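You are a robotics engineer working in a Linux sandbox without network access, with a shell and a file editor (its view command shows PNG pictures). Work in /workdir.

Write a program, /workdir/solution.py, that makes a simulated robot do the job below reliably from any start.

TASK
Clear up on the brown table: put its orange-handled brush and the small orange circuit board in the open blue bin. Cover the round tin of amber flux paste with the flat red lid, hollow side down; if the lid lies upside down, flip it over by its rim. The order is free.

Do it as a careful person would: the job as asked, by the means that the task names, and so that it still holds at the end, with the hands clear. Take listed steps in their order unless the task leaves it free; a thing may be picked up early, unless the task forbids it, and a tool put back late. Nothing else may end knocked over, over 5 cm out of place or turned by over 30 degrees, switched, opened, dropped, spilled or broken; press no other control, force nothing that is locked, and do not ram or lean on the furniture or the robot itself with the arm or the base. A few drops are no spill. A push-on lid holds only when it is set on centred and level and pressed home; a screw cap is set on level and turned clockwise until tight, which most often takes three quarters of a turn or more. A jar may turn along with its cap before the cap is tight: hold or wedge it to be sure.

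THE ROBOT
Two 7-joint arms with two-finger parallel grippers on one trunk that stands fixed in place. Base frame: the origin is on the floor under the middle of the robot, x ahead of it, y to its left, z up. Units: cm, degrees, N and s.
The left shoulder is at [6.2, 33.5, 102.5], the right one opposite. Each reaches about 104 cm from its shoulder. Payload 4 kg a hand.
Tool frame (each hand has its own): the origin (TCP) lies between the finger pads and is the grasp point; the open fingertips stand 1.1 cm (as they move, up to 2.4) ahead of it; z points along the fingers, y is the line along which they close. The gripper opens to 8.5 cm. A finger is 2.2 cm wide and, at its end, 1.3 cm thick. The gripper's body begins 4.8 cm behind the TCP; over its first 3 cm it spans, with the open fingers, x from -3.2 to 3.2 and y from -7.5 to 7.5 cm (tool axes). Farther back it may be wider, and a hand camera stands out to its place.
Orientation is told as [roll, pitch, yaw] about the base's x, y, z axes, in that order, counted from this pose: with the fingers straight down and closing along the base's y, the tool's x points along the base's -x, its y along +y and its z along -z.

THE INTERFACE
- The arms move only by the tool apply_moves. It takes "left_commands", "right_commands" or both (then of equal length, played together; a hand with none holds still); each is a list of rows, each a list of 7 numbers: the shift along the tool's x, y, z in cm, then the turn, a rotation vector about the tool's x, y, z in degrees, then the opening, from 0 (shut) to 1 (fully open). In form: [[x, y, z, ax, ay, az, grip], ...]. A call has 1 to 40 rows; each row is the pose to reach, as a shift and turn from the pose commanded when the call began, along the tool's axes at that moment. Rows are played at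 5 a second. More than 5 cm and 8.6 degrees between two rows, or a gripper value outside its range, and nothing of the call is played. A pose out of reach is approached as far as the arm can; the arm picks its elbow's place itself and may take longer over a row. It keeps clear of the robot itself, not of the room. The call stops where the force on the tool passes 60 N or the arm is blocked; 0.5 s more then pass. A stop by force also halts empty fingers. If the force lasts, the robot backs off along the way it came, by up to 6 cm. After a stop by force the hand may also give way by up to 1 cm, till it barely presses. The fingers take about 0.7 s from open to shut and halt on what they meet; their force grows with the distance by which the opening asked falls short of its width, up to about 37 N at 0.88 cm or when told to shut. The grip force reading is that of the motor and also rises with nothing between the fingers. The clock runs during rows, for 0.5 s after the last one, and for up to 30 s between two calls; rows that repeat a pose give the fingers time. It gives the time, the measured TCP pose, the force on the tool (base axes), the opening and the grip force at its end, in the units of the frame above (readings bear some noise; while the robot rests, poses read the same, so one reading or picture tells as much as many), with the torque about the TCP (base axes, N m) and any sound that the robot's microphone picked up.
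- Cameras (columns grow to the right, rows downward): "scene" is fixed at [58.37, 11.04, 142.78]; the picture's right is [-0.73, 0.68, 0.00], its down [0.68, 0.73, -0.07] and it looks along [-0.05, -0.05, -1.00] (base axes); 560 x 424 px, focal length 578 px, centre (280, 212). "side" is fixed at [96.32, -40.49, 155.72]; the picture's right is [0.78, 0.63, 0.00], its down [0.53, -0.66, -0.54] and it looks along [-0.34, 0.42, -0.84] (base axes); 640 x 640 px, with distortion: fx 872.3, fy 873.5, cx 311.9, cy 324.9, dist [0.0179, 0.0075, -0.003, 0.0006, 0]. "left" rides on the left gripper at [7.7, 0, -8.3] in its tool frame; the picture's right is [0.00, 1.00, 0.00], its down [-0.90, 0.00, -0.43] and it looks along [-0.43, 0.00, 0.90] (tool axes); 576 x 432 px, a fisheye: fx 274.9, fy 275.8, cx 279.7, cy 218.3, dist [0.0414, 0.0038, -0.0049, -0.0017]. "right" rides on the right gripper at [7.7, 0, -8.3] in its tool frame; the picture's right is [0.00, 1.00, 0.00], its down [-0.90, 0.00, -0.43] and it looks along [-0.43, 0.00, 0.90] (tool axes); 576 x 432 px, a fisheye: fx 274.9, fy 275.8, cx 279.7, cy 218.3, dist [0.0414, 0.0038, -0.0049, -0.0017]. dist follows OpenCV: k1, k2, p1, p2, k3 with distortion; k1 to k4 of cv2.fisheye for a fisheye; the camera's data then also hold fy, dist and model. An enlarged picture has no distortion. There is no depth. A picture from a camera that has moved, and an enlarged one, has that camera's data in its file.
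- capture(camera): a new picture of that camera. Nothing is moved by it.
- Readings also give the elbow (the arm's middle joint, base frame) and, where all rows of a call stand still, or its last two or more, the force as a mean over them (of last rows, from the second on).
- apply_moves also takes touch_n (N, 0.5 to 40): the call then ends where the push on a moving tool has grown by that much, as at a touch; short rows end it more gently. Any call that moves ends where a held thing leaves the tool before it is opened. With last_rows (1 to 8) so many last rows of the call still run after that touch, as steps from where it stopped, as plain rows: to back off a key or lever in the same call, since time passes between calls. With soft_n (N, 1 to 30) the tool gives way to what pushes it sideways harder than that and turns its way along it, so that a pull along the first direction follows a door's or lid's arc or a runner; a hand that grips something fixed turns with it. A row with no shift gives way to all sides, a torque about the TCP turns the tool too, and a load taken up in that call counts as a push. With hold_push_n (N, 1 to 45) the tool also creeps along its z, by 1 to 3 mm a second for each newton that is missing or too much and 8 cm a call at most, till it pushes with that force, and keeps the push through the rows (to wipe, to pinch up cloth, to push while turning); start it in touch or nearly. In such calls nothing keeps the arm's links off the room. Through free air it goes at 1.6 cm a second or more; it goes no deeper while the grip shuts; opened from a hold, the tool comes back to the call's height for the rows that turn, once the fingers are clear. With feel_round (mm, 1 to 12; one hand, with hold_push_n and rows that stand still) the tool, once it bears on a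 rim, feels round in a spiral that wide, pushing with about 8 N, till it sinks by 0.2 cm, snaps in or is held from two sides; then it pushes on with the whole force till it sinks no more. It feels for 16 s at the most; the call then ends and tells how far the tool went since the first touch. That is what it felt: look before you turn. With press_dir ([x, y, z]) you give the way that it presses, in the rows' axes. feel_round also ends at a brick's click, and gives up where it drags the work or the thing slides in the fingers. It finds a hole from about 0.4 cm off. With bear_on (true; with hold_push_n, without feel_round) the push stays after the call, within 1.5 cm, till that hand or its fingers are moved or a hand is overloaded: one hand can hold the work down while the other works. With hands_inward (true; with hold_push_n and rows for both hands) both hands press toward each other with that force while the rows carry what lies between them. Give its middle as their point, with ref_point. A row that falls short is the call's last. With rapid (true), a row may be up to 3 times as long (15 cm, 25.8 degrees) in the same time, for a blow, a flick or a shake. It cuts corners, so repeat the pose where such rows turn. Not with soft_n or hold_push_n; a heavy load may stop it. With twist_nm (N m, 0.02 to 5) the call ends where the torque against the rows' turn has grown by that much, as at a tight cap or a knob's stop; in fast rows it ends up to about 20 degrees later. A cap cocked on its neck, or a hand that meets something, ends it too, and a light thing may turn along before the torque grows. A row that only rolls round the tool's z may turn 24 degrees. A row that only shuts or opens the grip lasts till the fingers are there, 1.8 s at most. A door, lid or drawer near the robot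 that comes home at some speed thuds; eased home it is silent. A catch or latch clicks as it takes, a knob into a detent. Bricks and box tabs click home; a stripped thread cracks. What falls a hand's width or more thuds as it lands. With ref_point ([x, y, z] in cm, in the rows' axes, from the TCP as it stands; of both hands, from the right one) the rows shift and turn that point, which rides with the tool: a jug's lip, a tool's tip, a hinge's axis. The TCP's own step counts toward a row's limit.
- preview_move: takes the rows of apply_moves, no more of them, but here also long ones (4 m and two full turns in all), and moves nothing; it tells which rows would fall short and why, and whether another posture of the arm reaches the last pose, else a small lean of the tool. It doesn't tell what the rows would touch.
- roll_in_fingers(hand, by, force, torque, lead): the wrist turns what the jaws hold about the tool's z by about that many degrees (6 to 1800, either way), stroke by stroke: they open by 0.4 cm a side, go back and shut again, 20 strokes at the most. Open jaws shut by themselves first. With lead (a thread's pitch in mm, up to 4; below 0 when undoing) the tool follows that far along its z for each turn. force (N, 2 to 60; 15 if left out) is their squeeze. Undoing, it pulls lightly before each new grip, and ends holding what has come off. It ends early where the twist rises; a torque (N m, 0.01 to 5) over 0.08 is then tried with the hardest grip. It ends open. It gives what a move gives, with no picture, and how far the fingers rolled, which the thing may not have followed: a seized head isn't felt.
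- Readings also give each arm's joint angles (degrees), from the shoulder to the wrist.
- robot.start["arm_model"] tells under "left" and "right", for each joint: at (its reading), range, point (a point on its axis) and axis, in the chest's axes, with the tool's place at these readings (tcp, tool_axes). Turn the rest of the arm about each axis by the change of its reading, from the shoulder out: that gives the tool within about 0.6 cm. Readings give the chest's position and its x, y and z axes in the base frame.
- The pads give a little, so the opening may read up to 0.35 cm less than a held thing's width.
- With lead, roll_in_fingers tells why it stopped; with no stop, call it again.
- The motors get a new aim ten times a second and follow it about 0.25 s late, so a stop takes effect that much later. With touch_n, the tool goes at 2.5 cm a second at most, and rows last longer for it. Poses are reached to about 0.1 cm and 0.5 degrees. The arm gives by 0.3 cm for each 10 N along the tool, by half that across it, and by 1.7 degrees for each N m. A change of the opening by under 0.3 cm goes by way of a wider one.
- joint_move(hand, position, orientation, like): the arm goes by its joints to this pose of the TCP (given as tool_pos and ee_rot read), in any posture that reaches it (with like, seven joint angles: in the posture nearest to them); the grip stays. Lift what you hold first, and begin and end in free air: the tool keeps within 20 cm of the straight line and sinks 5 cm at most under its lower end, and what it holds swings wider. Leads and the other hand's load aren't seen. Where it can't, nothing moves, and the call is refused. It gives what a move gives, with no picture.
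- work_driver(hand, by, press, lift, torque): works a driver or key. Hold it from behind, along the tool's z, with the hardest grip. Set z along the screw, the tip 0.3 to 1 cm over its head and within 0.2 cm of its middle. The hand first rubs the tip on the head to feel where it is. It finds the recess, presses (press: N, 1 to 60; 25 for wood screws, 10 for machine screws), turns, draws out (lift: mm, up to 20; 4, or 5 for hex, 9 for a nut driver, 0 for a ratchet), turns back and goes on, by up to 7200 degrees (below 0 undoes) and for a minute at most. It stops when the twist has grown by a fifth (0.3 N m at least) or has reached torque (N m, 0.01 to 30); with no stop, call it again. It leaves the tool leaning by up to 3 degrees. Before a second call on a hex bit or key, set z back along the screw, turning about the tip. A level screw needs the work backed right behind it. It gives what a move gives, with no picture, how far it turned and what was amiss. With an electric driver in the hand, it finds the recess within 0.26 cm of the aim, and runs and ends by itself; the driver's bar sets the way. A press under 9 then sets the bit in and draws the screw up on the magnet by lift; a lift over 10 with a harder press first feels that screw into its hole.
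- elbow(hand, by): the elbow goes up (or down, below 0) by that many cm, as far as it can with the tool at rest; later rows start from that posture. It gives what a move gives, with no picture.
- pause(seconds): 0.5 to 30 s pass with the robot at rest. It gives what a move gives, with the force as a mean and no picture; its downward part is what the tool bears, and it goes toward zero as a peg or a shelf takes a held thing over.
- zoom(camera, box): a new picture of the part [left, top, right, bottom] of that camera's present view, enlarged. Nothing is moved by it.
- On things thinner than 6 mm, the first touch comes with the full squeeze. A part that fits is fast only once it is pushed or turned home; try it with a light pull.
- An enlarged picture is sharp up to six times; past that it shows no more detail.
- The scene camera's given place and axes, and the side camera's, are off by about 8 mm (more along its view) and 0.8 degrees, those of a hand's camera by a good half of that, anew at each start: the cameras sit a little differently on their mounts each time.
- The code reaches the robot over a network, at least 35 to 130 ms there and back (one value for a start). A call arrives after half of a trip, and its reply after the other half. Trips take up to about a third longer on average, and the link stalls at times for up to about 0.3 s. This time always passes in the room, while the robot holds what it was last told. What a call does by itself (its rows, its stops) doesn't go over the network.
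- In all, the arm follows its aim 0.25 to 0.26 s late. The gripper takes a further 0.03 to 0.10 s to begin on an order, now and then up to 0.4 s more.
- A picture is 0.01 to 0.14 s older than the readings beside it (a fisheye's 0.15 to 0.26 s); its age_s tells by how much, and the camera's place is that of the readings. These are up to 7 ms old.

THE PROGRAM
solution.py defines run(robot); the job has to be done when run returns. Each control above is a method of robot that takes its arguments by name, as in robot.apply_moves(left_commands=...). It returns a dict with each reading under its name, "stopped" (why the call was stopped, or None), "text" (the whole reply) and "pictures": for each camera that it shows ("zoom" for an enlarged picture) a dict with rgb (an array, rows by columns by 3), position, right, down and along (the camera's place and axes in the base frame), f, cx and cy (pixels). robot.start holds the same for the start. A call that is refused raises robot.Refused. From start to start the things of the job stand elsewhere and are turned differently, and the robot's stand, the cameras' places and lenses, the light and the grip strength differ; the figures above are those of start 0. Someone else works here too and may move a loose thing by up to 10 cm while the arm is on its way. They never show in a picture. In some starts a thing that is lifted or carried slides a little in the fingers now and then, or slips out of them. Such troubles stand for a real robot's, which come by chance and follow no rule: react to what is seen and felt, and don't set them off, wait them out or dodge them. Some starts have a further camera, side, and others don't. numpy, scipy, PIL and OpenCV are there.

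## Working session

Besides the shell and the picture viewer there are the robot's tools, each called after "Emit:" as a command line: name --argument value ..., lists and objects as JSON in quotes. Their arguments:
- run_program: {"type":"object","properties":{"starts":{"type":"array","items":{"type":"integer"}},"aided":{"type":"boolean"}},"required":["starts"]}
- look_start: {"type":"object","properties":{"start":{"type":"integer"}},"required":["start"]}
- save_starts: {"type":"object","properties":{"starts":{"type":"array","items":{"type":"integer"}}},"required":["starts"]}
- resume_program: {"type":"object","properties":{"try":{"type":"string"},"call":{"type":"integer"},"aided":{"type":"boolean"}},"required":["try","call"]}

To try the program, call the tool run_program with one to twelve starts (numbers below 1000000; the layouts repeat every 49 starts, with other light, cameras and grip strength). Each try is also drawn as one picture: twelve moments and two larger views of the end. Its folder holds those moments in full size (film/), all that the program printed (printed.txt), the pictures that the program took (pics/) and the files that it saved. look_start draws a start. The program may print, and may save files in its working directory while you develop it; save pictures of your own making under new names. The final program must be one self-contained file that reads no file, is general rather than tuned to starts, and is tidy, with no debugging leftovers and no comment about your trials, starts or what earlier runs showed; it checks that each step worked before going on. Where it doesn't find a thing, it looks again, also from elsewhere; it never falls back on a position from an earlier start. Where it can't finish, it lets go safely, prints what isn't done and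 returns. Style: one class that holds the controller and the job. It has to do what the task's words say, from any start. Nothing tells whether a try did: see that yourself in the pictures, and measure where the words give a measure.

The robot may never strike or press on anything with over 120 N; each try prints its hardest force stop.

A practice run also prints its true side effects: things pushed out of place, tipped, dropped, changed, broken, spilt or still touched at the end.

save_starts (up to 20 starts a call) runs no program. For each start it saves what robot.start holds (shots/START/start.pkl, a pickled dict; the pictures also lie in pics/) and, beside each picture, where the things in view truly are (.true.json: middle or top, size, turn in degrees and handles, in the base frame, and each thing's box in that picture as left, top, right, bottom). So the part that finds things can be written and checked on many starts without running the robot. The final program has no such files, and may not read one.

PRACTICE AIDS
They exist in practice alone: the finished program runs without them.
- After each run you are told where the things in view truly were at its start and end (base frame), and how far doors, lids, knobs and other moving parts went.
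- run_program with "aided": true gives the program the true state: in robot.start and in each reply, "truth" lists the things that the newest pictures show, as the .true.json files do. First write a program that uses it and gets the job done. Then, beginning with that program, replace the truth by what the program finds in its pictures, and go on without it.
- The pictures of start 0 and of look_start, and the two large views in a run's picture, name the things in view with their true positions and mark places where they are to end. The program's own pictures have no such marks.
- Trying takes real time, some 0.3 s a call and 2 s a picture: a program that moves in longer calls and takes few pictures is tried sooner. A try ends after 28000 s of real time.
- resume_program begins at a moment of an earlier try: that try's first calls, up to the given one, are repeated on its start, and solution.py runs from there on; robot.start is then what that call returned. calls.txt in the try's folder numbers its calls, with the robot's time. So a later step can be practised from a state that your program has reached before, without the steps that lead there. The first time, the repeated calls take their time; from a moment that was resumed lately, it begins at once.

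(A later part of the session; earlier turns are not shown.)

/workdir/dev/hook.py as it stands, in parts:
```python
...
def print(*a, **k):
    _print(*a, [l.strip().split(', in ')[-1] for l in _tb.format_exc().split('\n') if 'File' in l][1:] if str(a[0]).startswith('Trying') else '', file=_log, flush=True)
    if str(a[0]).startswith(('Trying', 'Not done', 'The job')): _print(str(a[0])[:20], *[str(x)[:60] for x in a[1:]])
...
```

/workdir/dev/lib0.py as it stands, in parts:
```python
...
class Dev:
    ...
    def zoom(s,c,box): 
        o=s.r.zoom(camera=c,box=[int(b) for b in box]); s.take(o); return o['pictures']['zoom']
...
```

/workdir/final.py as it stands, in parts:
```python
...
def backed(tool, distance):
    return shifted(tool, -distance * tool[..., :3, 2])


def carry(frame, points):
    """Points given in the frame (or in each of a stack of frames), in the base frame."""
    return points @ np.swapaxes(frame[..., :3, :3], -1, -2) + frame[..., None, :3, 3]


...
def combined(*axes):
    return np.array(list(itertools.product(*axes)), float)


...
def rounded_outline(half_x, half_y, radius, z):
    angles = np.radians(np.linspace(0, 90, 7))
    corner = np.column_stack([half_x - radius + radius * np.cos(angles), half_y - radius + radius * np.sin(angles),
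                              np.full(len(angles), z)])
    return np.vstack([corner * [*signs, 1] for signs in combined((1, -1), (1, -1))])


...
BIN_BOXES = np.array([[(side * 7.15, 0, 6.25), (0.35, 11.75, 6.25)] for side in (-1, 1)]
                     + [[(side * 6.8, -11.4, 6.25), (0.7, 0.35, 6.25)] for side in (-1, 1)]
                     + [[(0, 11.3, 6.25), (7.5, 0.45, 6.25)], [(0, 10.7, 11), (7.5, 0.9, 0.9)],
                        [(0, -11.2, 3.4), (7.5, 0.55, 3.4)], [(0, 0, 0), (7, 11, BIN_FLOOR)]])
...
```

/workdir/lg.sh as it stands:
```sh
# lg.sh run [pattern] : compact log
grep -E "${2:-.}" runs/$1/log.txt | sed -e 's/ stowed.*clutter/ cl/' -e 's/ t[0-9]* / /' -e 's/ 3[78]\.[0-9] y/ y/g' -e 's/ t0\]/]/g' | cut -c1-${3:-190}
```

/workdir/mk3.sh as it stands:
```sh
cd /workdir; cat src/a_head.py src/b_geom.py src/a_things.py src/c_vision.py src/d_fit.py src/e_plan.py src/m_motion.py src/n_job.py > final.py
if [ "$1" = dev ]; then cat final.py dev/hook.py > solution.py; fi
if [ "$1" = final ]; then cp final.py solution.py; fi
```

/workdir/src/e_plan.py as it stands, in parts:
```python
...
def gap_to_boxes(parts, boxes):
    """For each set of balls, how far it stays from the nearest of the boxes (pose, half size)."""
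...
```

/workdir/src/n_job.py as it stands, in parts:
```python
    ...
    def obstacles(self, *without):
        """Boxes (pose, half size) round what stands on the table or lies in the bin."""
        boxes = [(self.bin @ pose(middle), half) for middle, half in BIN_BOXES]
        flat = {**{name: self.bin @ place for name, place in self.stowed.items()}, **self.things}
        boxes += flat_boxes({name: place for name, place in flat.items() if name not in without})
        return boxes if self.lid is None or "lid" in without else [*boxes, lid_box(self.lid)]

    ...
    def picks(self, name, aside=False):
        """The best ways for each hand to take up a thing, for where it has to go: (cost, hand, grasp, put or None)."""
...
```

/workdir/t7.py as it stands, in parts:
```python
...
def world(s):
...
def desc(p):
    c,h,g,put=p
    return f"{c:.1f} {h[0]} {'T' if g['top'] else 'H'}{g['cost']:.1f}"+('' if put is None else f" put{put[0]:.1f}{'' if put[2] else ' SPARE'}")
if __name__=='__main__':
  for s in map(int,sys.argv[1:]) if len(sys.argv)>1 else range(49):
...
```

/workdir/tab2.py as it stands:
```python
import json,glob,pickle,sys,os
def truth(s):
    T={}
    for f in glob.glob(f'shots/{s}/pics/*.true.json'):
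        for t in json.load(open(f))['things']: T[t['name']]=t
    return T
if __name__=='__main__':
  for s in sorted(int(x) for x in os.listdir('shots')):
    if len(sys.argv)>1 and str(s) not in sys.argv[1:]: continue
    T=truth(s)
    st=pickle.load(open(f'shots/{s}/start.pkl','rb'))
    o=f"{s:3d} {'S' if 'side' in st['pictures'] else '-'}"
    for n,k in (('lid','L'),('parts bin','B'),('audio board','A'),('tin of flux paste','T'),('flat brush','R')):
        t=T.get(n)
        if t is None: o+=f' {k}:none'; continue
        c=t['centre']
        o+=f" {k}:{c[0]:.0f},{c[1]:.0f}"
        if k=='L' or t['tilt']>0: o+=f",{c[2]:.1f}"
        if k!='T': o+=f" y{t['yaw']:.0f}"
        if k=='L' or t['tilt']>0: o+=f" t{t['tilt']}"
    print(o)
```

Emit:
run_program --starts '[28,37,4,1,5,8,9,13,15,24,31,39]' --aided true

```text
start 28: the program ran to its end; ended at 270 s after 163 calls; force stops 0; side effects: none; picture: runs/022_start28/film.png
truly, at the start (base frame, cm): flat brush middle [49.1, 2.7, 38.5], turned 16.0 degrees; parts bin middle [64.3, 21.4, 44.2], turned 74.0 degrees; audio board middle [40.7, 14.3, 38.7], turned -153.0 degrees; lid middle [57.5, 19.2, 46.7], turned -106.0 degrees; tin of flux paste middle [62.9, -5.1, 38.8], turned -115.0 degrees; piece of sleeving middle [44.7, -5.4, 38.3]; brass lug middle [49.5, -1.2, 38.1], turned -89.0 degrees
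truly, at the end (base frame, cm): flat brush middle [64.6, 22.0, 38.9], turned -1.0 degrees; parts bin middle [64.3, 21.3, 44.2], turned 74.0 degrees; audio board middle [63.7, 20.7, 40.1], turned 164.0 degrees; lid middle [63.1, -5.0, 39.8], turned -155.0 degrees; tin of flux paste middle [62.9, -5.1, 38.8], turned -115.0 degrees; fan rotor middle [56.3, -38.0, 39.4], turned to -0.0 degrees (shut 0.0, open 360.0); piece of sleeving middle [44.7, -5.4, 38.3]
truly, parts that move: fan rotor turns from 0 (shut) to 360 (open) degrees: -0 at the start, -0 to -0 on the way, -0 at the end; fan head turns from 0 (shut) to 25 (open) degrees: -0 at the start, -0 to -0 on the way, -0 at the end; small pliers handle turns from 0 (shut) to 30 (open) degrees: 0 at the start, 0 to 0 on the way, 0 at the end
Trying again: the left hand did not arrive (None)
The job is done.

start 37: the program ran to its end; ended at 274 s after 168 calls; force stops 0; side effects: none; picture: runs/022_start37/film.png
truly, at the start (base frame, cm): flat brush middle [49.1, -2.3, 38.5], turned 16.0 degrees; parts bin middle [58.0, 16.8, 44.2], turned 69.0 degrees; audio board middle [54.8, -13.2, 38.7], turned -104.0 degrees; lid middle [59.3, 12.5, 46.7], turned -82.0 degrees; tin of flux paste middle [73.6, -9.5, 38.8], turned -75.0 degrees; brass lug middle [49.5, -6.2, 38.1], turned -89.0 degrees; fan rotor middle [56.3, -43.0, 39.4], turned to -0.0 degrees (shut 0.0, open 360.0)
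truly, at the end (base frame, cm): flat brush middle [57.9, 16.0, 38.9], turned -8.0 degrees; parts bin middle [58.0, 16.3, 44.2], turned 68.0 degrees; audio board middle [56.5, 16.7, 40.1], turned -81.0 degrees; lid middle [73.9, -9.9, 39.7], turned -126.0 degrees; tin of flux paste middle [73.6, -9.5, 38.8], turned -75.0 degrees; piece of sleeving middle [44.7, -10.4, 38.3]; brass lug middle [49.5, -6.2, 38.1], turned -89.0 degrees; fan rotor middle [56.3, -43.0, 39.4], turned to -0.0 degrees (shut 0.0, open 360.0)
truly, parts that move: fan rotor turns from 0 (shut) to 360 (open) degrees: -0 at the start, -0 to -0 on the way, -0 at the end; fan head turns from 0 (shut) to 25 (open) degrees: -0 at the start, -0 to -0 on the way, -0 at the end; small pliers handle turns from 0 (shut) to 30 (open) degrees: 0 at the start, 0 to 0 on the way, 0 at the end
Trying again: the fingers shut on 0.00 cm, not on 1.71 cm
The job is done.

start 4: the program ran to its end; ended at 400 s after 235 calls; force stops 0; side effects: none; picture: runs/022_start4/film.png
truly, at the start (base frame, cm): flat brush middle [54.1, -2.3, 38.5], turned 16.0 degrees; parts bin middle [73.5, 12.5, 44.2], turned 0.0 degrees; audio board middle [53.8, 11.5, 38.7], turned 137.0 degrees; lid middle [56.4, 12.3, 39.8], turned -92.0 degrees; tin of flux paste middle [77.8, -7.2, 38.8], turned -19.0 degrees; piece of sleeving middle [49.7, -10.4, 38.3]; brass lug middle [54.5, -6.2, 38.1], turned -89.0 degrees; screw middle [47.2, -2.4, 38.3], turned -170.0 degrees
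truly, at the end (base frame, cm): flat brush middle [72.3, 12.2, 38.9], turned -51.0 degrees; parts bin middle [73.5, 12.5, 44.2], turned 0.0 degrees; audio board middle [74.6, 15.6, 39.7], turned -89.0 degrees; lid middle [77.9, -7.3, 39.6], turned 156.0 degrees; tin of flux paste middle [77.8, -7.2, 38.8], turned -19.0 degrees; piece of sleeving middle [49.7, -10.4, 38.3]; brass lug middle [54.5, -6.2, 38.1], turned -89.0 degrees; screw middle [47.2, -2.4, 38.3], turned -170.0 degrees
truly, parts that move: fan rotor turns from 0 (shut) to 360 (open) degrees: -0 at the start, -0 to -0 on the way, -0 at the end; fan head turns from 0 (shut) to 25 (open) degrees: -0 at the start, -0 to -0 on the way, -0 at the end; small pliers handle turns from 0 (shut) to 30 (open) degrees: 0 at the start, 0 to 0 on the way, 0 at the end
Trying again: the brush has left the fingers
Trying again: the brush has left the fingers
Trying again: the board has left the fingers
Trying again: the fingers shut on 5.97 cm, not on 6.30 cm
The job is done.

start 1: the program ran to its end; ended at 320 s after 195 calls; force stops 0; side effects: none; picture: runs/022_start1/film.png
truly, at the start (base frame, cm): flat brush middle [49.1, -2.3, 38.5], turned 16.0 degrees; parts bin middle [66.8, 10.4, 44.2], turned -176.0 degrees; audio board middle [44.6, 13.1, 38.7], turned 5.0 degrees; lid middle [59.3, 12.5, 52.3], turned -90.0 degrees; tin of flux paste middle [55.3, -11.4, 38.8], turned 7.0 degrees; piece of sleeving middle [44.7, -10.4, 38.3]; brass lug middle [49.5, -6.2, 38.1], turned -89.0 degrees; screw middle [42.2, -2.4, 38.3], turned -170.0 degrees; fan rotor middle [56.3, -43.0, 39.4], turned to -0.0 degrees (shut 0.0, open 360.0)
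truly, at the end (base frame, cm): flat brush middle [67.5, 11.1, 38.9], turned -72.0 degrees; parts bin middle [66.8, 10.4, 44.2], turned -176.0 degrees; audio board middle [66.6, 13.5, 40.1], turned 34.0 degrees; lid middle [55.6, -11.1, 39.8], turned 30.0 degrees; tin of flux paste middle [55.4, -11.0, 38.8], turned 8.0 degrees; piece of sleeving middle [44.7, -10.4, 38.3]; brass lug middle [49.5, -6.2, 38.1], turned -89.0 degrees; fan rotor middle [56.3, -43.0, 39.4], turned to -0.0 degrees (shut 0.0, open 360.0)
truly, parts that move: fan rotor turns from 0 (shut) to 360 (open) degrees: -0 at the start, -0 to -0 on the way, -0 at the end; fan head turns from 0 (shut) to 25 (open) degrees: -0 at the start, -0 to -0 on the way, -0 at the end
Trying again: the fingers shut on 0.01 cm, not on 1.38 cm
Trying again: the right arm was stopped on its way (stopped (left hand): t
The job is done.

start 5: the program ran to its end; ended at 275 s after 160 calls; force stops 0; side effects: none; picture: runs/022_start5/film.png
truly, at the start (base frame, cm): flat brush middle [54.1, 2.7, 38.5], turned 16.0 degrees; parts bin middle [73.5, 17.5, 44.2], turned 0.0 degrees; audio board middle [55.6, 21.3, 38.7], turned -18.0 degrees; lid middle [56.1, 17.5, 39.5], turned -89.0 degrees; tin of flux paste middle [77.9, -4.6, 38.8], turned -13.0 degrees; piece of sleeving middle [49.7, -5.4, 38.3]
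truly, at the end (base frame, cm): flat brush middle [73.2, 17.7, 38.9], turned -60.0 degrees; parts bin middle [73.5, 17.5, 44.2], turned 0.0 degrees; audio board middle [73.2, 14.7, 40.2], turned 45.0 degrees; lid middle [78.1, -4.7, 39.6], turned 119.0 degrees; tin of flux paste middle [77.9, -4.6, 38.8], turned -13.0 degrees; piece of sleeving middle [49.7, -5.4, 38.3]; fan rotor middle [61.3, -38.0, 39.4], turned to -0.0 degrees (shut 0.0, open 360.0); brass lug middle [54.5, -1.2, 38.1], turned -89.0 degrees
truly, parts that move: fan rotor turns from 0 (shut) to 360 (open) degrees: -0 at the start, -0 to -0 on the way, -0 at the end; fan head turns from 0 (shut) to 25 (open) degrees: -0 at the start, -0 to -0 on the way, -0 at the end
The job is done.

start 8: the program ran to its end; ended at 272 s after 161 calls; force stops 0; side effects: none; picture: runs/022_start8/film.png
truly, at the start (base frame, cm): flat brush middle [49.1, -7.3, 38.5], turned 16.0 degrees; parts bin middle [69.8, 9.0, 44.2], turned -170.0 degrees; audio board middle [55.1, -12.5, 38.7], turned -89.0 degrees; lid middle [49.9, 10.0, 39.8], turned -74.0 degrees; tin of flux paste middle [53.3, 4.6, 38.8], turned -53.0 degrees; piece of sleeving middle [44.7, -15.4, 38.3]; brass lug middle [49.5, -11.2, 38.1], turned -89.0 degrees; screw middle [42.2, -7.4, 38.3], turned -170.0 degrees
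truly, at the end (base frame, cm): flat brush middle [70.6, 9.4, 38.9], turned -64.0 degrees; parts bin middle [69.8, 9.0, 44.2], turned -170.0 degrees; audio board middle [69.4, 10.4, 40.1], turned -140.0 degrees; lid middle [53.2, 5.0, 39.8], turned 65.0 degrees; tin of flux paste middle [53.3, 4.6, 38.8], turned -53.0 degrees; piece of sleeving middle [44.7, -15.4, 38.3]; brass lug middle [49.4, -11.2, 38.1], turned -89.0 degrees; screw middle [42.2, -7.4, 38.3], turned -170.0 degrees
truly, parts that move: fan rotor turns from 0 (shut) to 360 (open) degrees: -0 at the start, -0 to -0 on the way, -0 at the end; fan head turns from 0 (shut) to 25 (open) degrees: -0 at the start, -0 to -0 on the way, -0 at the end
The job is done.

start 9: the program ran to its end; ended at 309 s after 187 calls; force stops 0; side effects: none; picture: runs/022_start9/film.png
truly, at the start (base frame, cm): flat brush middle [49.1, -2.3, 38.5], turned 16.0 degrees; parts bin middle [64.7, 16.7, 44.2], turned -99.0 degrees; audio board middle [39.5, 11.6, 38.7], turned 147.0 degrees; lid middle [58.4, 13.5, 46.7], turned -99.0 degrees; tin of flux paste middle [70.1, -4.7, 38.8], turned -111.0 degrees; brass lug middle [49.5, -6.2, 38.1], turned -89.0 degrees; piece of sleeving middle [44.7, -10.4, 38.3]; screw middle [42.2, -2.4, 38.3], turned -170.0 degrees
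truly, at the end (base frame, cm): flat brush middle [64.7, 17.3, 38.9], turned -8.0 degrees; parts bin middle [64.6, 16.5, 44.2], turned -98.0 degrees; audio board middle [61.5, 17.0, 40.1], turned 172.0 degrees; lid middle [70.1, -4.9, 39.6], turned 161.0 degrees; tin of flux paste middle [70.1, -4.7, 38.8], turned -111.0 degrees; piece of sleeving middle [44.7, -10.4, 38.3]; brass lug middle [49.5, -6.2, 38.1], turned -89.0 degrees; fan rotor middle [56.3, -43.0, 39.4], turned to -0.0 degrees (shut 0.0, open 360.0); screw middle [42.2, -2.4, 38.3], turned -170.0 degrees
truly, parts that move: fan rotor turns from 0 (shut) to 360 (open) degrees: -0 at the start, -0 to -0 on the way, -0 at the end; fan head turns from 0 (shut) to 25 (open) degrees: -0 at the start, -0 to -0 on the way, -0 at the end; small pliers handle turns from 0 (shut) to 30 (open) degrees: 0 at the start, 0 to 0 on the way, 0 at the end
Trying again: the fingers shut on 0.03 cm, not on 1.48 cm
Trying again: the fingers shut on 5.84 cm, not on 6.30 cm
The job is done.

start 13: the program ran to its end; ended at 252 s after 144 calls; force stops 0; side effects: none; picture: runs/022_start13/film.png
truly, at the start (base frame, cm): flat brush middle [49.1, -2.3, 38.5], turned 16.0 degrees; parts bin middle [52.0, 17.6, 44.2], turned -104.0 degrees; audio board middle [55.1, -7.5, 38.7], turned -89.0 degrees; lid middle [59.6, 12.2, 51.2], turned -93.0 degrees; tin of flux paste middle [70.0, -5.1, 38.8], turned -126.0 degrees; piece of sleeving middle [44.7, -10.4, 38.3]; brass lug middle [49.5, -6.2, 38.1], turned -89.0 degrees; screw middle [42.2, -2.4, 38.3], turned -170.0 degrees; fan rotor middle [56.3, -43.0, 39.4], turned to -0.0 degrees (shut 0.0, open 360.0)
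truly, at the end (base frame, cm): flat brush middle [52.1, 17.5, 38.9], turned 0.0 degrees; parts bin middle [52.0, 17.6, 44.2], turned -104.0 degrees; audio board middle [49.2, 18.2, 40.1], turned -75.0 degrees; lid middle [70.4, -5.1, 39.8], turned -120.0 degrees; tin of flux paste middle [70.0, -5.1, 38.8], turned -126.0 degrees; piece of sleeving middle [44.7, -10.4, 38.3]; brass lug middle [49.4, -6.2, 38.1], turned -90.0 degrees; fan rotor middle [56.3, -43.0, 39.4], turned to -0.0 degrees (shut 0.0, open 360.0); screw middle [42.2, -2.4, 38.3], turned -170.0 degrees
truly, parts that move: fan rotor turns from 0 (shut) to 360 (open) degrees: -0 at the start, -0 to -0 on the way, -0 at the end; fan head turns from 0 (shut) to 25 (open) degrees: -0 at the start, -0 to -0 on the way, -0 at the end; small pliers handle turns from 0 (shut) to 30 (open) degrees: 0 at the start, 0 to 0 on the way, 0 at the end
The job is done.

start 15: the program ran to its end; ended at 286 s after 163 calls; force stops 0; side effects: none; picture: runs/022_start15/film.png
truly, at the start (base frame, cm): flat brush middle [59.1, -2.3, 38.5], turned 16.0 degrees; parts bin middle [78.5, 12.5, 44.2], turned 0.0 degrees; audio board middle [61.7, 9.2, 38.7], turned 58.0 degrees; lid middle [62.6, 11.0, 39.5], turned -73.0 degrees; tin of flux paste middle [67.7, -14.3, 38.8], turned -171.0 degrees; piece of sleeving middle [54.7, -10.4, 38.3]; brass lug middle [59.5, -6.2, 38.1], turned -89.0 degrees; screw middle [52.2, -2.3, 38.3], turned -170.0 degrees; fan rotor middle [66.3, -43.0, 39.4], turned to -0.0 degrees (shut 0.0, open 360.0)
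truly, at the end (base frame, cm): flat brush middle [79.6, 11.2, 38.9], turned -75.0 degrees; parts bin middle [78.5, 12.5, 44.2], turned 0.0 degrees; audio board middle [81.2, 16.8, 39.7], turned 16.0 degrees; lid middle [67.6, -14.3, 39.8], turned 0.0 degrees; tin of flux paste middle [67.7, -14.3, 38.8], turned -171.0 degrees; piece of sleeving middle [54.7, -10.4, 38.3]; brass lug middle [59.5, -6.2, 38.1], turned -89.0 degrees; screw middle [52.2, -2.3, 38.3], turned -170.0 degrees
truly, parts that move: fan rotor turns from 0 (shut) to 360 (open) degrees: -0 at the start, -0 to -0 on the way, -0 at the end; fan head turns from 0 (shut) to 25 (open) degrees: -0 at the start, -0 to -0 on the way, -0 at the end
The job is done.

start 24: the program ran to its end; ended at 274 s after 166 calls; force stops 0; side effects: none; picture: runs/022_start24/film.png
truly, at the start (base frame, cm): flat brush middle [49.1, -2.3, 38.5], turned 16.0 degrees; parts bin middle [55.4, 18.9, 44.2], turned 93.0 degrees; audio board middle [56.5, -12.8, 38.7], turned -85.0 degrees; lid middle [60.2, 19.7, 44.9], turned 93.0 degrees; tin of flux paste middle [67.8, -1.5, 38.8], turned -69.0 degrees; piece of sleeving middle [44.7, -10.4, 38.3]; brass lug middle [49.5, -6.2, 38.1], turned -89.0 degrees; screw middle [42.2, -2.4, 38.3], turned -170.0 degrees; fan rotor middle [56.3, -43.0, 39.4], turned to -0.0 degrees (shut 0.0, open 360.0)
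truly, at the end (base frame, cm): flat brush middle [54.9, 19.8, 38.9], turned 19.0 degrees; parts bin middle [55.5, 19.1, 44.2], turned 94.0 degrees; audio board middle [53.9, 19.1, 40.1], turned -56.0 degrees; lid middle [68.5, -1.8, 39.8], turned -132.0 degrees; tin of flux paste middle [67.8, -1.5, 38.8], turned -69.0 degrees; piece of sleeving middle [44.7, -10.4, 38.3]; brass lug middle [49.5, -6.2, 38.1], turned -89.0 degrees; fan rotor middle [56.3, -43.0, 39.4], turned to -0.0 degrees (shut 0.0, open 360.0)
truly, parts that move: fan rotor turns from 0 (shut) to 360 (open) degrees: -0 at the start, -0 to -0 on the way, -0 at the end; small pliers handle turns from 0 (shut) to 30 (open) degrees: 0 at the start, 0 to 0 on the way, 0 at the end; fan head turns from 0 (shut) to 25 (open) degrees: -0 at the start, -0 to -0 on the way, -0 at the end
The job is done.

start 31: the program ran to its end; ended at 305 s after 169 calls; force stops 0; side effects: none; picture: runs/022_start31/film.png
truly, at the start (base frame, cm): flat brush middle [54.1, -2.3, 38.5], turned 16.0 degrees; parts bin middle [70.0, 17.9, 44.2], turned 87.0 degrees; audio board middle [60.1, -7.5, 38.7], turned -89.0 degrees; lid middle [67.7, 18.0, 39.2], turned 149.0 degrees; tin of flux paste middle [73.5, -4.1, 38.8], turned 93.0 degrees; piece of sleeving middle [49.7, -10.4, 38.3]; brass lug middle [54.5, -6.2, 38.1], turned -89.0 degrees
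truly, at the end (base frame, cm): flat brush middle [69.7, 17.9, 38.9], turned 10.0 degrees; parts bin middle [70.0, 17.8, 44.2], turned 86.0 degrees; audio board middle [68.4, 17.7, 40.1], turned -63.0 degrees; lid middle [73.8, -4.0, 39.8], turned 71.0 degrees; tin of flux paste middle [73.5, -4.1, 38.8], turned 93.0 degrees; piece of sleeving middle [49.7, -10.4, 38.3]; brass lug middle [54.4, -6.2, 38.1], turned -89.0 degrees; screw middle [47.2, -2.4, 38.3], turned -170.0 degrees
truly, parts that move: fan rotor turns from 0 (shut) to 360 (open) degrees: -0 at the start, -0 to -0 on the way, -0 at the end; small pliers handle turns from 0 (shut) to 30 (open) degrees: 0 at the start, 0 to 0 on the way, 0 at the end; fan head turns from 0 (shut) to 25 (open) degrees: -0 at the start, -0 to -0 on the way, -0 at the end
The job is done.

start 39: the program ran to its end; ended at 418 s after 247 calls; force stops 0; side effects: none; picture: runs/022_start39/film.png
truly, at the start (base frame, cm): flat brush middle [49.1, -2.3, 38.5], turned 16.0 degrees; parts bin middle [53.0, 14.8, 44.2], turned -68.0 degrees; audio board middle [70.1, -4.2, 38.7], turned 79.0 degrees; lid middle [59.3, 12.5, 51.3], turned -90.0 degrees; tin of flux paste middle [68.4, -13.1, 38.8], turned 1.0 degrees; piece of sleeving middle [44.7, -10.4, 38.3]; brass lug middle [49.5, -6.2, 38.1], turned -89.0 degrees
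truly, at the end (base frame, cm): flat brush middle [52.9, 14.5, 38.9], turned 23.0 degrees; parts bin middle [53.0, 14.8, 44.2], turned -68.0 degrees; audio board middle [50.1, 13.6, 40.1], turned 143.0 degrees; lid middle [68.7, -13.2, 39.6], turned 78.0 degrees; tin of flux paste middle [68.4, -13.1, 38.8], turned 1.0 degrees; piece of sleeving middle [44.7, -10.4, 38.3]; brass lug middle [49.5, -6.2, 38.1], turned -89.0 degrees; fan rotor middle [56.3, -43.0, 39.4], turned to -0.0 degrees (shut 0.0, open 360.0); screw middle [42.2, -2.4, 38.3], turned -170.0 degrees
truly, parts that move: fan rotor turns from 0 (shut) to 360 (open) degrees: -0 at the start, -0 to -0 on the way, -0 at the end; fan head turns from 0 (shut) to 25 (open) degrees: -0 at the start, -0 to -0 on the way, -0 at the end
The job is done.
```

```bash
cd /workdir; for s in 28 37 1 9; do echo == $s; sh lg.sh 022_start$s . 210 | grep -B5 -A2 Trying | cut -c1-210; done
```

```text
== 28
#56 lower lid [63.0 -5.0 39.4 y24] tool [55.6 -8.1 42.1 y114 t171] 
#59   feel True short [-0.11 -0.1   1.07] 
#73 survey v10 bi lid[63.1 -4.9 39.8 y25 t1](e-0.00,0.10,0.02 t0) bo br cl 113 
#73 fetch brush ['3.4 l T', '3.9 l T', '4.1 l T'] 
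#80 glance v11 bi li bo br 
Trying again: the left hand did not arrive (None) ['fetch', 'fetch', 'must_move']
#93 survey v13 bi li bo br cl 110 
#93 fetch brush ['4.0 l T', '4.5 l T', '4.8 l T'] 
== 37
#21 survey v3 bin[58.1 16.7 y69](e0.11,-0.12) lid[59.4 12.3 46.7 y-82 t55](e0.06,-0.18,0.05 t55) tin[73.8 -9.7 y0](e0.15,-0.20) board[54.8 -13.2 y166](e-0.05,0.00) brush[49.1 -2.4 y17](e0.05,-0.10) cl 118 
#21 fetch lid ['12.2 l T', '13.1 l T', '13.2 l T'] 
#31 glance v4 bi li ti bo br 
#32 pinch left tool [60.7 8.7 54.8 y170 t144] in thing [8.76 0.   2.41] [-0.36  0.   -0.93] 
#34   feel True short [0.11 0.22 0.21] 
Trying again: the fingers shut on 0.00 cm, not on 1.71 cm ['fetch', 'fetch', 'pinch', 'pinch']
#47 survey v6 bin[58.0 16.2 y68](e0.03,-0.13) lid[59.3 13.4 46.2 y96 t47](e0.03,-0.20,0.01 t47) ti bo br cl 108 
#47 fetch lid ['10.7 l T', '12.5 l T', '15.5 l T'] 
== 1
#21 survey v3 bin[66.8 10.3 y-176](e0.02,-0.08) lid[59.3 12.5 52.2 y-90 t1](e-0.01,-0.03,-0.13 t0) tin[55.5 -11.2 y0](e0.20,0.20) board[44.6 13.0 y95](e0.00,-0.10) brush[49.3 -2.2 y17](e0.20,0.10) cl 115 
#21 fetch lid ['1.7 l T', '3.2 r T', '4.7 r T'] 
#29 glance v4 bi li ti bo br 
#30 pinch left tool [54.3 12.7 54.5 y-91 t165] in thing [ 0.   -4.81  2.64] [ 0.    0.24 -0.97] 
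#32   feel False short [-0.06  0.06  0.01] 
Trying again: the fingers shut on 0.01 cm, not on 1.38 cm ['fetch', 'fetch', 'pinch', 'pinch']
#45 survey v6 bi lid[48.6 15.1 39.4 y93 t175](e0.15,-0.01,-0.07 t175) ti br cl 317 
#45 fetch brush ['5.7 l T', '5.9 l T', '5.9 l T'] 
--
#90   felt [-0.02 -0.02 -0.3 ] w 0.39 
#95 load v12 True moved 0.43 cm 3.0 deg [48.5 14.8 54.1 y94 t171] (e0.07,-0.13,-0.30 t173) w 0.33 
#98 glance v13 bi ti board[44.4 12.6 y95](e0.00,-0.10) 
#98 hand_over 
   #104 stop: stopped (left hand): the held thing left the tool; the commanded pose is now the measured  
Trying again: the right arm was stopped on its way (stopped (left hand): the held thing left the tool; the commanded pose is now the measured one) ['deliver', 'hand_over', 'hand_over', '<genexpr>', 'travel', 't
#113 survey v15 bi lid[58.2 -13.3 39.9 y174 t3](e0.10,0.21,-0.19 t5) bo cl 89 
#113 fetch board ['10.5 l T', '11.3 l T', '11.3 l T'] 
== 9
#21 survey v3 bin[64.8 16.6 y-99](e0.10,-0.13) lid[58.4 13.4 46.5 y81 t61](e0.03,-0.09,-0.20 t61) tin[70.3 -4.8 y0](e0.20,-0.05) board[39.7 11.4 y57](e0.20,-0.15) brush[49.2 -2.4 y17](e0.10,-0.15) cl 132 
#21 fetch lid ['9.6 l T', '10.2 l T', '10.2 l T'] 
#29 glance v4 bi li ti bo br 
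#30 pinch left tool [58.2 11.8 55.0 y-8 t123] in thing [-8.13  0.    2.82] [ 0.07  0.   -1.  ] 
#32   feel True short [0.08 0.4  0.22] 
Trying again: the fingers shut on 0.03 cm, not on 1.48 cm ['fetch', 'fetch', 'pinch', 'pinch']
#46 survey v6 bi lid[58.7 14.6 46.0 y82 t52](e0.13,-0.15,-0.18 t51) ti bo br cl 121 
#46 fetch lid ['11.1 l T', '11.2 l T', '11.2 l T'] 
--
#90 fetch board ['7.4 l T', '9.0 l T', '9.2 l T'] 
#96 glance v14 bi li bo br 
#97 pinch left tool [38.2 9.2 39.3 y-123 t168] in thing [-2.63  0.    1.98] [-0.21  0.   -0.98] 
#99   feel True short [0.08 0.11 0.62] 
   #100 stop: stopped in row 5 (left hand): the held thing left the tool; the commanded pose is now the  
Trying again: the fingers shut on 5.84 cm, not on 6.30 cm ['fetch', 'fetch', 'pinch', 'pinch']
   #103 stop: stopped in row 3 (left hand): the held thing left the tool; the commanded pose is now the  
#112 survey v16 bi li board[46.8 14.3 y58](e0.10,-0.35) br cl 109 
```

```bash
cd /workdir; for s in 4; do echo == $s; sh lg.sh 022_start$s . 170 | grep -v -E "load v|felt" ; done; sh lg.sh 022_start39 'fetch|lower|no travel' 120
```

```text
== 4
#21 survey v3 bin[73.6 12.6 y0](e0.08,0.11) lid[56.4 12.4 39.8 y-91 t174](e-0.05,0.13,-0.04 t173) tin[78.0 -6.9 y0](e0.15,0.25) brush[54.2 -2.2 y17](e0.15,0.05) cl 219 
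#21 fetch brush ['7.7 l T', '7.8 l T', '8.5 l T'] 
#29 glance v4 bi li ti br 
#30 pinch left tool [56.9 -1.5 40.4 y17 t161] in thing [2.85 0.   2.53] [ 0.33  0.   -0.95] 
#32   feel True short [-0.16 -0.08  0.49] 
   #36 stop: stopped in row 7 (left hand): the held thing left the tool; the commanded pose is now the  
Trying again: the brush has left the fingers ['fetch', 'fetch', 'lift_out', 'must_move', 'move', 'play', 'lose_load']
#49 survey v6 bi li ti br cl 201 
#49 fetch brush ['8.2 l T', '8.7 l T', '8.7 l T'] 
#55 glance v7 bi li ti br 
#56 pinch left tool [57.2 -1.4 40.4 y16 t161] in thing [2.85 0.   2.53] [ 0.33  0.   -0.95] 
#58   feel True short [-0.21  0.01  0.44] 
   #64 stop: stopped in row 20 (left hand): the held thing left the tool; the commanded pose is now the 
Trying again: the brush has left the fingers ['deliver', 'travel', 'travel', 'must_move', 'move', 'play', 'lose_load']
#73 survey v9 bi li ti cl 206 
#73 fetch lid ['3.0 l H', '3.2 l H', '3.2 l H'] 
#80 glance v10 bi li ti 
#81 pinch left tool [51.7 16.4 42.5 y89 t174] in thing [ 4.2  -4.76 -2.2 ] [0. 0. 1.] 
#83   feel False short [-0.01  0.01  0.  ] 
#93 glance v12 bi ti board[53.5 11.2 y49](e-0.25,-0.25) 
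#93 hand_over 
#103 pinch right tool [51.9 -2.3 69.1 y-1 t100] in thing [-4.2  -5.06  2.45] [ 0.    0.36 -0.93] 
#105   feel True short [-0.05 -0.11  0.  ] 
#124 glance v16 bi ti board[53.9 11.7 y47](e0.05,0.15) 
#132 glance v18 bi ti bo 
#132 lower lid [77.9 -7.1 39.9 y-24] tool [72.1 -9.9 42.5 y157 t167] 
#135   feel True short [ 0.02 -0.    0.5 ] 
#149 survey v20 bi lid[77.9 -7.2 39.8 y156 t3](e0.00,0.06,0.20 t2) bo cl 129 
#149 fetch board ['11.9 l T', '12.7 l T', '13.0 l T'] 
#155 glance v21 bi li bo 
#156 pinch left tool [55.7 13.4 39.8 y47 t168] in thing [2.63 0.   1.98] [ 0.21  0.   -0.98] 
#158   feel True short [-0.06  0.    0.45] 
   #164 stop: stopped in row 10 (left hand): the held thing left the tool; the commanded pose is now the 
Trying again: the board has left the fingers ['deliver', 'travel', 'travel', 'must_move', 'move', 'play', 'lose_load']
#176 survey v23 bi li board[60.0 12.8 y34](e0.05,-0.05) cl 121 
#176 fetch board ['16.8 l T', '17.1 l T', '17.1 l T'] 
#182 glance v24 bi li bo 
#183 pinch left tool [57.7 11.3 39.5 y-146 t168] in thing [-2.63  0.    1.98] [-0.21  0.   -0.98] 
#185   feel True short [0.17 0.02 0.65] 
Trying again: the fingers shut on 5.97 cm, not on 6.30 cm ['fetch', 'fetch', 'pinch', 'pinch']
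#198 survey v26 bi li board[58.9 17.8 y36](e0.15,-0.05) cl 121 
#198 fetch board ['12.8 l T', '14.6 l T', '15.0 l T'] 
#204 glance v27 bi li bo 
#205 pinch left tool [56.5 16.3 39.5 y-145 t168] in thing [-2.63  0.    1.98] [-0.21  0.   -0.98] 
#207   feel True short [-0.11  0.28  0.51] 
#217 glance v28 bi li 
#217 lower board [74.6 15.5 39.2 y-180 t10] tool [76.7 15.6 41.8 y0 t158] 
#220   feel False short [ 0.06 -0.05  0.11] 
#233 survey v30 bi li cl 127 
The job is done. 
#235 end cpu 48 
#21 fetch lid ['35.0 l T', '35.9 r T', '46.5 l T'] 
#57 lower lid [67.6 -13.4 39.8 y168] tool [59.8 -11.9 42.6 y79 t173] 
#76 fetch brush ['3.8 r T', '3.8 r T', '3.9 l T'] 
#97 lower brush [53.0 14.7 39.6 y22 t10] tool [50.7 13.6 43.0 y22 t171] 
#113 fetch lid ['36.8 r T', '36.8 r T', '37.5 r T'] 
#142 lower lid [57.8 -6.0 39.8 y-90] tool [53.4 -5.9 42.7 y91 t178] 
#157 fetch board ['12.2 r T', '13.2 r T', '13.5 r T'] 
#180 lower board [50.2 13.6 39.1 y-127 t10] tool [50.7 14.4 41.3 y53 t163] 
#197 fetch lid ['6.6 r T', '6.8 r T', '7.1 r T'] 
#230 lower lid [68.4 -13.1 39.9 y78] tool [63.9 -12.0 42.6 y-103 t167] 
```

```bash
cd /workdir; cat > t14.py <<'E'
exec(open('t7.py').read().split("if __name__")[0])
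ims=[]
UNDER=np.vstack([np.vstack([rounded_outline(8.4,4.8,2.85,-0.82),combined(np.arange(-5.5,5.6,.5),(-4.8,4.8),(-.82,)),combined((-8.5,8.5),np.linspace(-2.3,2.3,13),(-1.82,-0.82))])])
for s in (1,6,13,19,26,27,34,39,43,46,47,48):
    j=world(s); im=np.full((330,330,3),255,np.uint8); c=j.lid[:3,3]
    def px(P): return ((P[...,[1,0]]-c[[1,0]])*11+165).round().astype(np.int32)
    for m,h in BIN_BOXES[:-1]:
        cv2.polylines(im,[px(carry(j.bin,m+h*np.array([[-1,-1,1],[-1,1,1],[1,1,1],[1,-1,1]])))],True,(255,0,0) if m[2]+h[2]>10 else (255,220,150),1)
    P=carry(j.lid,UNDER); g=gap_to_boxes(np.pad(P,((0,0),(0,1)))[:,None],j.obstacles('lid'))
    for p,x in zip(px(P),g): cv2.circle(im,p.tolist(),3 if x<.45 else 1,(0,160,0) if x<.45 else (0,0,255),-1)
    cv2.circle(im,(165,165),3,(0,0,0),-1)
    pl=j.picks('lid')
    for k,p in enumerate(pl[:1]):
        T=j.lid@p[2]['shut']; cv2.circle(im,px(backed(T,-2.3)[:3,3]).tolist(),8,(255,0,255),2)
    cv2.putText(im,f"{s} z{c[2]:.1f} {desc(pl[0])}",(3,14),0,.45,(0,0,0)); ims.append(im)
cv2.imwrite('v1.png',np.vstack([np.hstack(ims[i:i+4]) for i in (0,4,8)]))
E
python3 t14.py; cat > solution.py <<'E'
def run(robot):
    r = robot.zoom(camera="right", box=[100,50,450,400])
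    for t in r["truth"]:
        if t["name"] == "audio board": print(t["centre"], t["yaw"], t["tilt"])
    r = robot.capture(camera="left")
    print(robot.start["text"][:600])
E
```

```text
(no output)
```

View /workdir/v1.png

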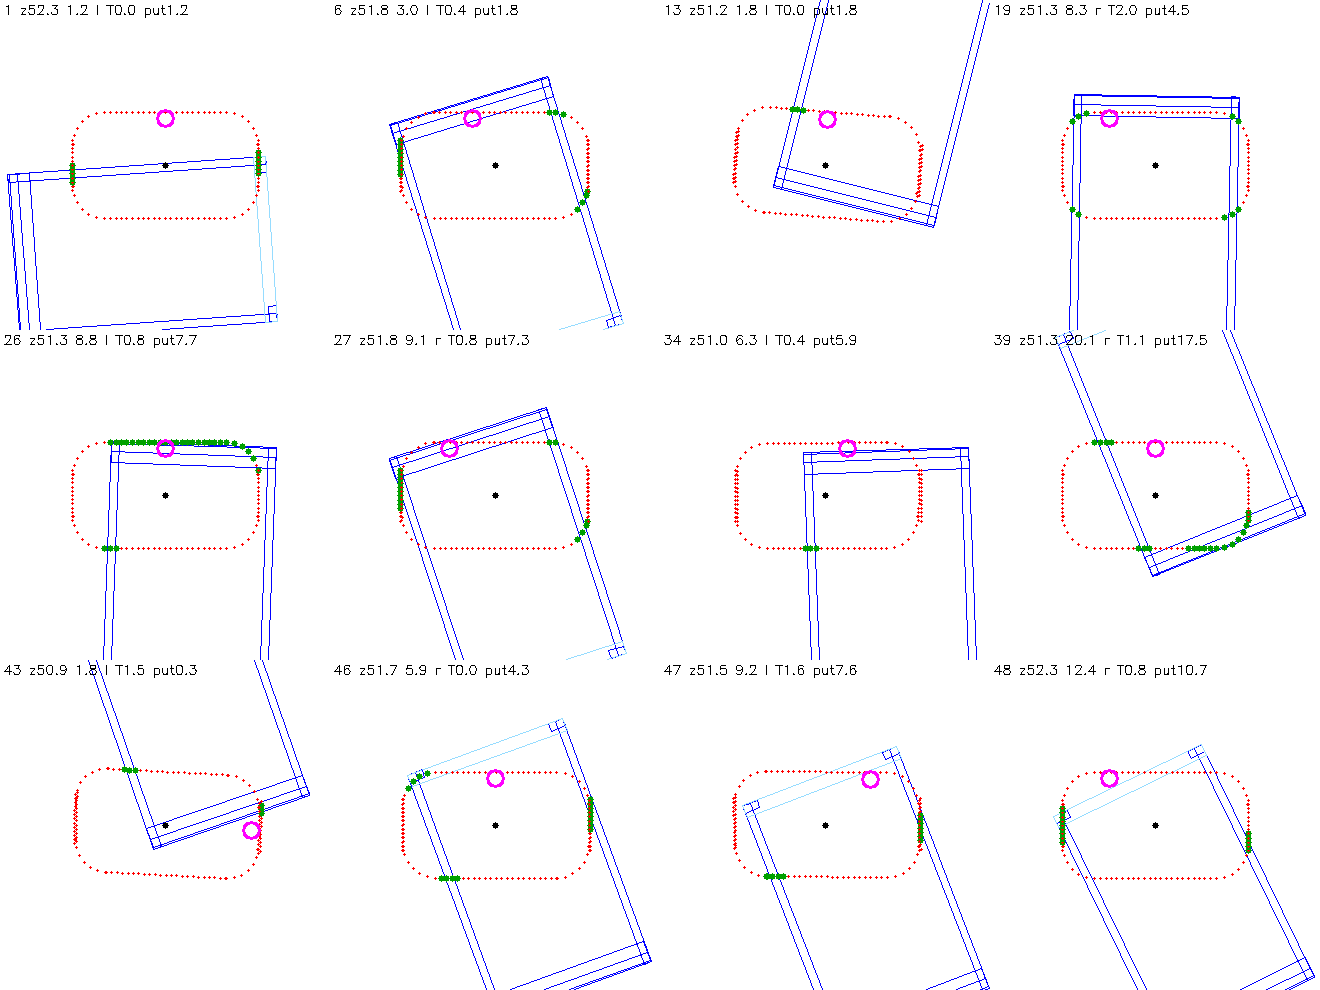

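Emit:
resume_program --try "022_start9" --call 100 --aided true

```text
start 9: the program ran to its end; ended at 159 s after 2 calls; force stops 0; side effects: none; picture: runs/023_start9/film.png
truly, at the start (base frame, cm): flat brush middle [49.1, -2.3, 38.5], turned 16.0 degrees; parts bin middle [64.7, 16.7, 44.2], turned -99.0 degrees; audio board middle [39.5, 11.6, 38.7], turned 147.0 degrees; lid middle [58.4, 13.5, 46.7], turned -99.0 degrees; tin of flux paste middle [70.1, -4.7, 38.8], turned -111.0 degrees; brass lug middle [49.5, -6.2, 38.1], turned -89.0 degrees; piece of sleeving middle [44.7, -10.4, 38.3]; screw middle [42.2, -2.4, 38.3], turned -170.0 degrees
truly, at the end (base frame, cm): flat brush middle [49.1, -2.3, 38.5], turned 16.0 degrees; parts bin middle [64.6, 16.4, 44.2], turned -98.0 degrees; audio board middle [46.6, 14.9, 38.7], turned 142.0 degrees; lid middle [70.0, -5.2, 39.6], turned 161.0 degrees; tin of flux paste middle [70.1, -4.7, 38.8], turned -111.0 degrees; screw middle [42.2, -2.4, 38.3], turned -170.0 degrees; brass lug middle [49.5, -6.2, 38.1], turned -89.0 degrees; brown table middle [55.9, 4.1, 19.0], turned -90.0 degrees; piece of sleeving middle [44.7, -10.4, 38.3]; long lamp board middle [36.8, 2.1, 0.4], turned -92.0 degrees; black mains lead connector middle [27.3, 7.3, 0.5], turned -7.0 degrees; scrap board middle [27.6, -1.8, 0.8], turned -57.0 degrees; fan rotor middle [56.3, -43.0, 39.4], turned to -0.0 degrees (shut 0.0, open 360.0)
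truly, parts that move: fan rotor turns from 0 (shut) to 360 (open) degrees: -0 at the start, -0 to -0 on the way, -0 at the end; fan head turns from 0 (shut) to 25 (open) degrees: -0 at the start, -0 to -0 on the way, -0 at the end
[46.6, 14.9, 38.7] 142.0 0
t: 158.7
left_tool_pos: [38.47, 9.01, 40.03]
left_ee_rot: [0.1, 12.0, 57.1]
left_force: [-0.1, 0.4, 0.0]
left_ft_torque: [0.05, 0.01, 0.0]
left_grip_width: 6.33
left_grasp_force: 0.0
left_joint angles: [12.3, 94.2, -19.4, 91.1, 96.8, 8.3, 14.1]
left_elbow: [47.02, 24.57, 99.53]
right_tool_pos: [50.97, -21.33, 78.08]
right_ee_rot: [32.7, -7.6, -5.6]
right_force: [-0.1, -0.4, 0.5]
right_ft_torque: [0.04, 0.0, 0.02]
right_grip_width: 8.53
right_grasp_force: 0.0
right_joint angles: [-39.7, 57.3, -51.1, 114.4, 28.2, 16.8, 158.1]
right_elbow: [32.53, -56.0, 125.79]
left joints allow a turn about the
```

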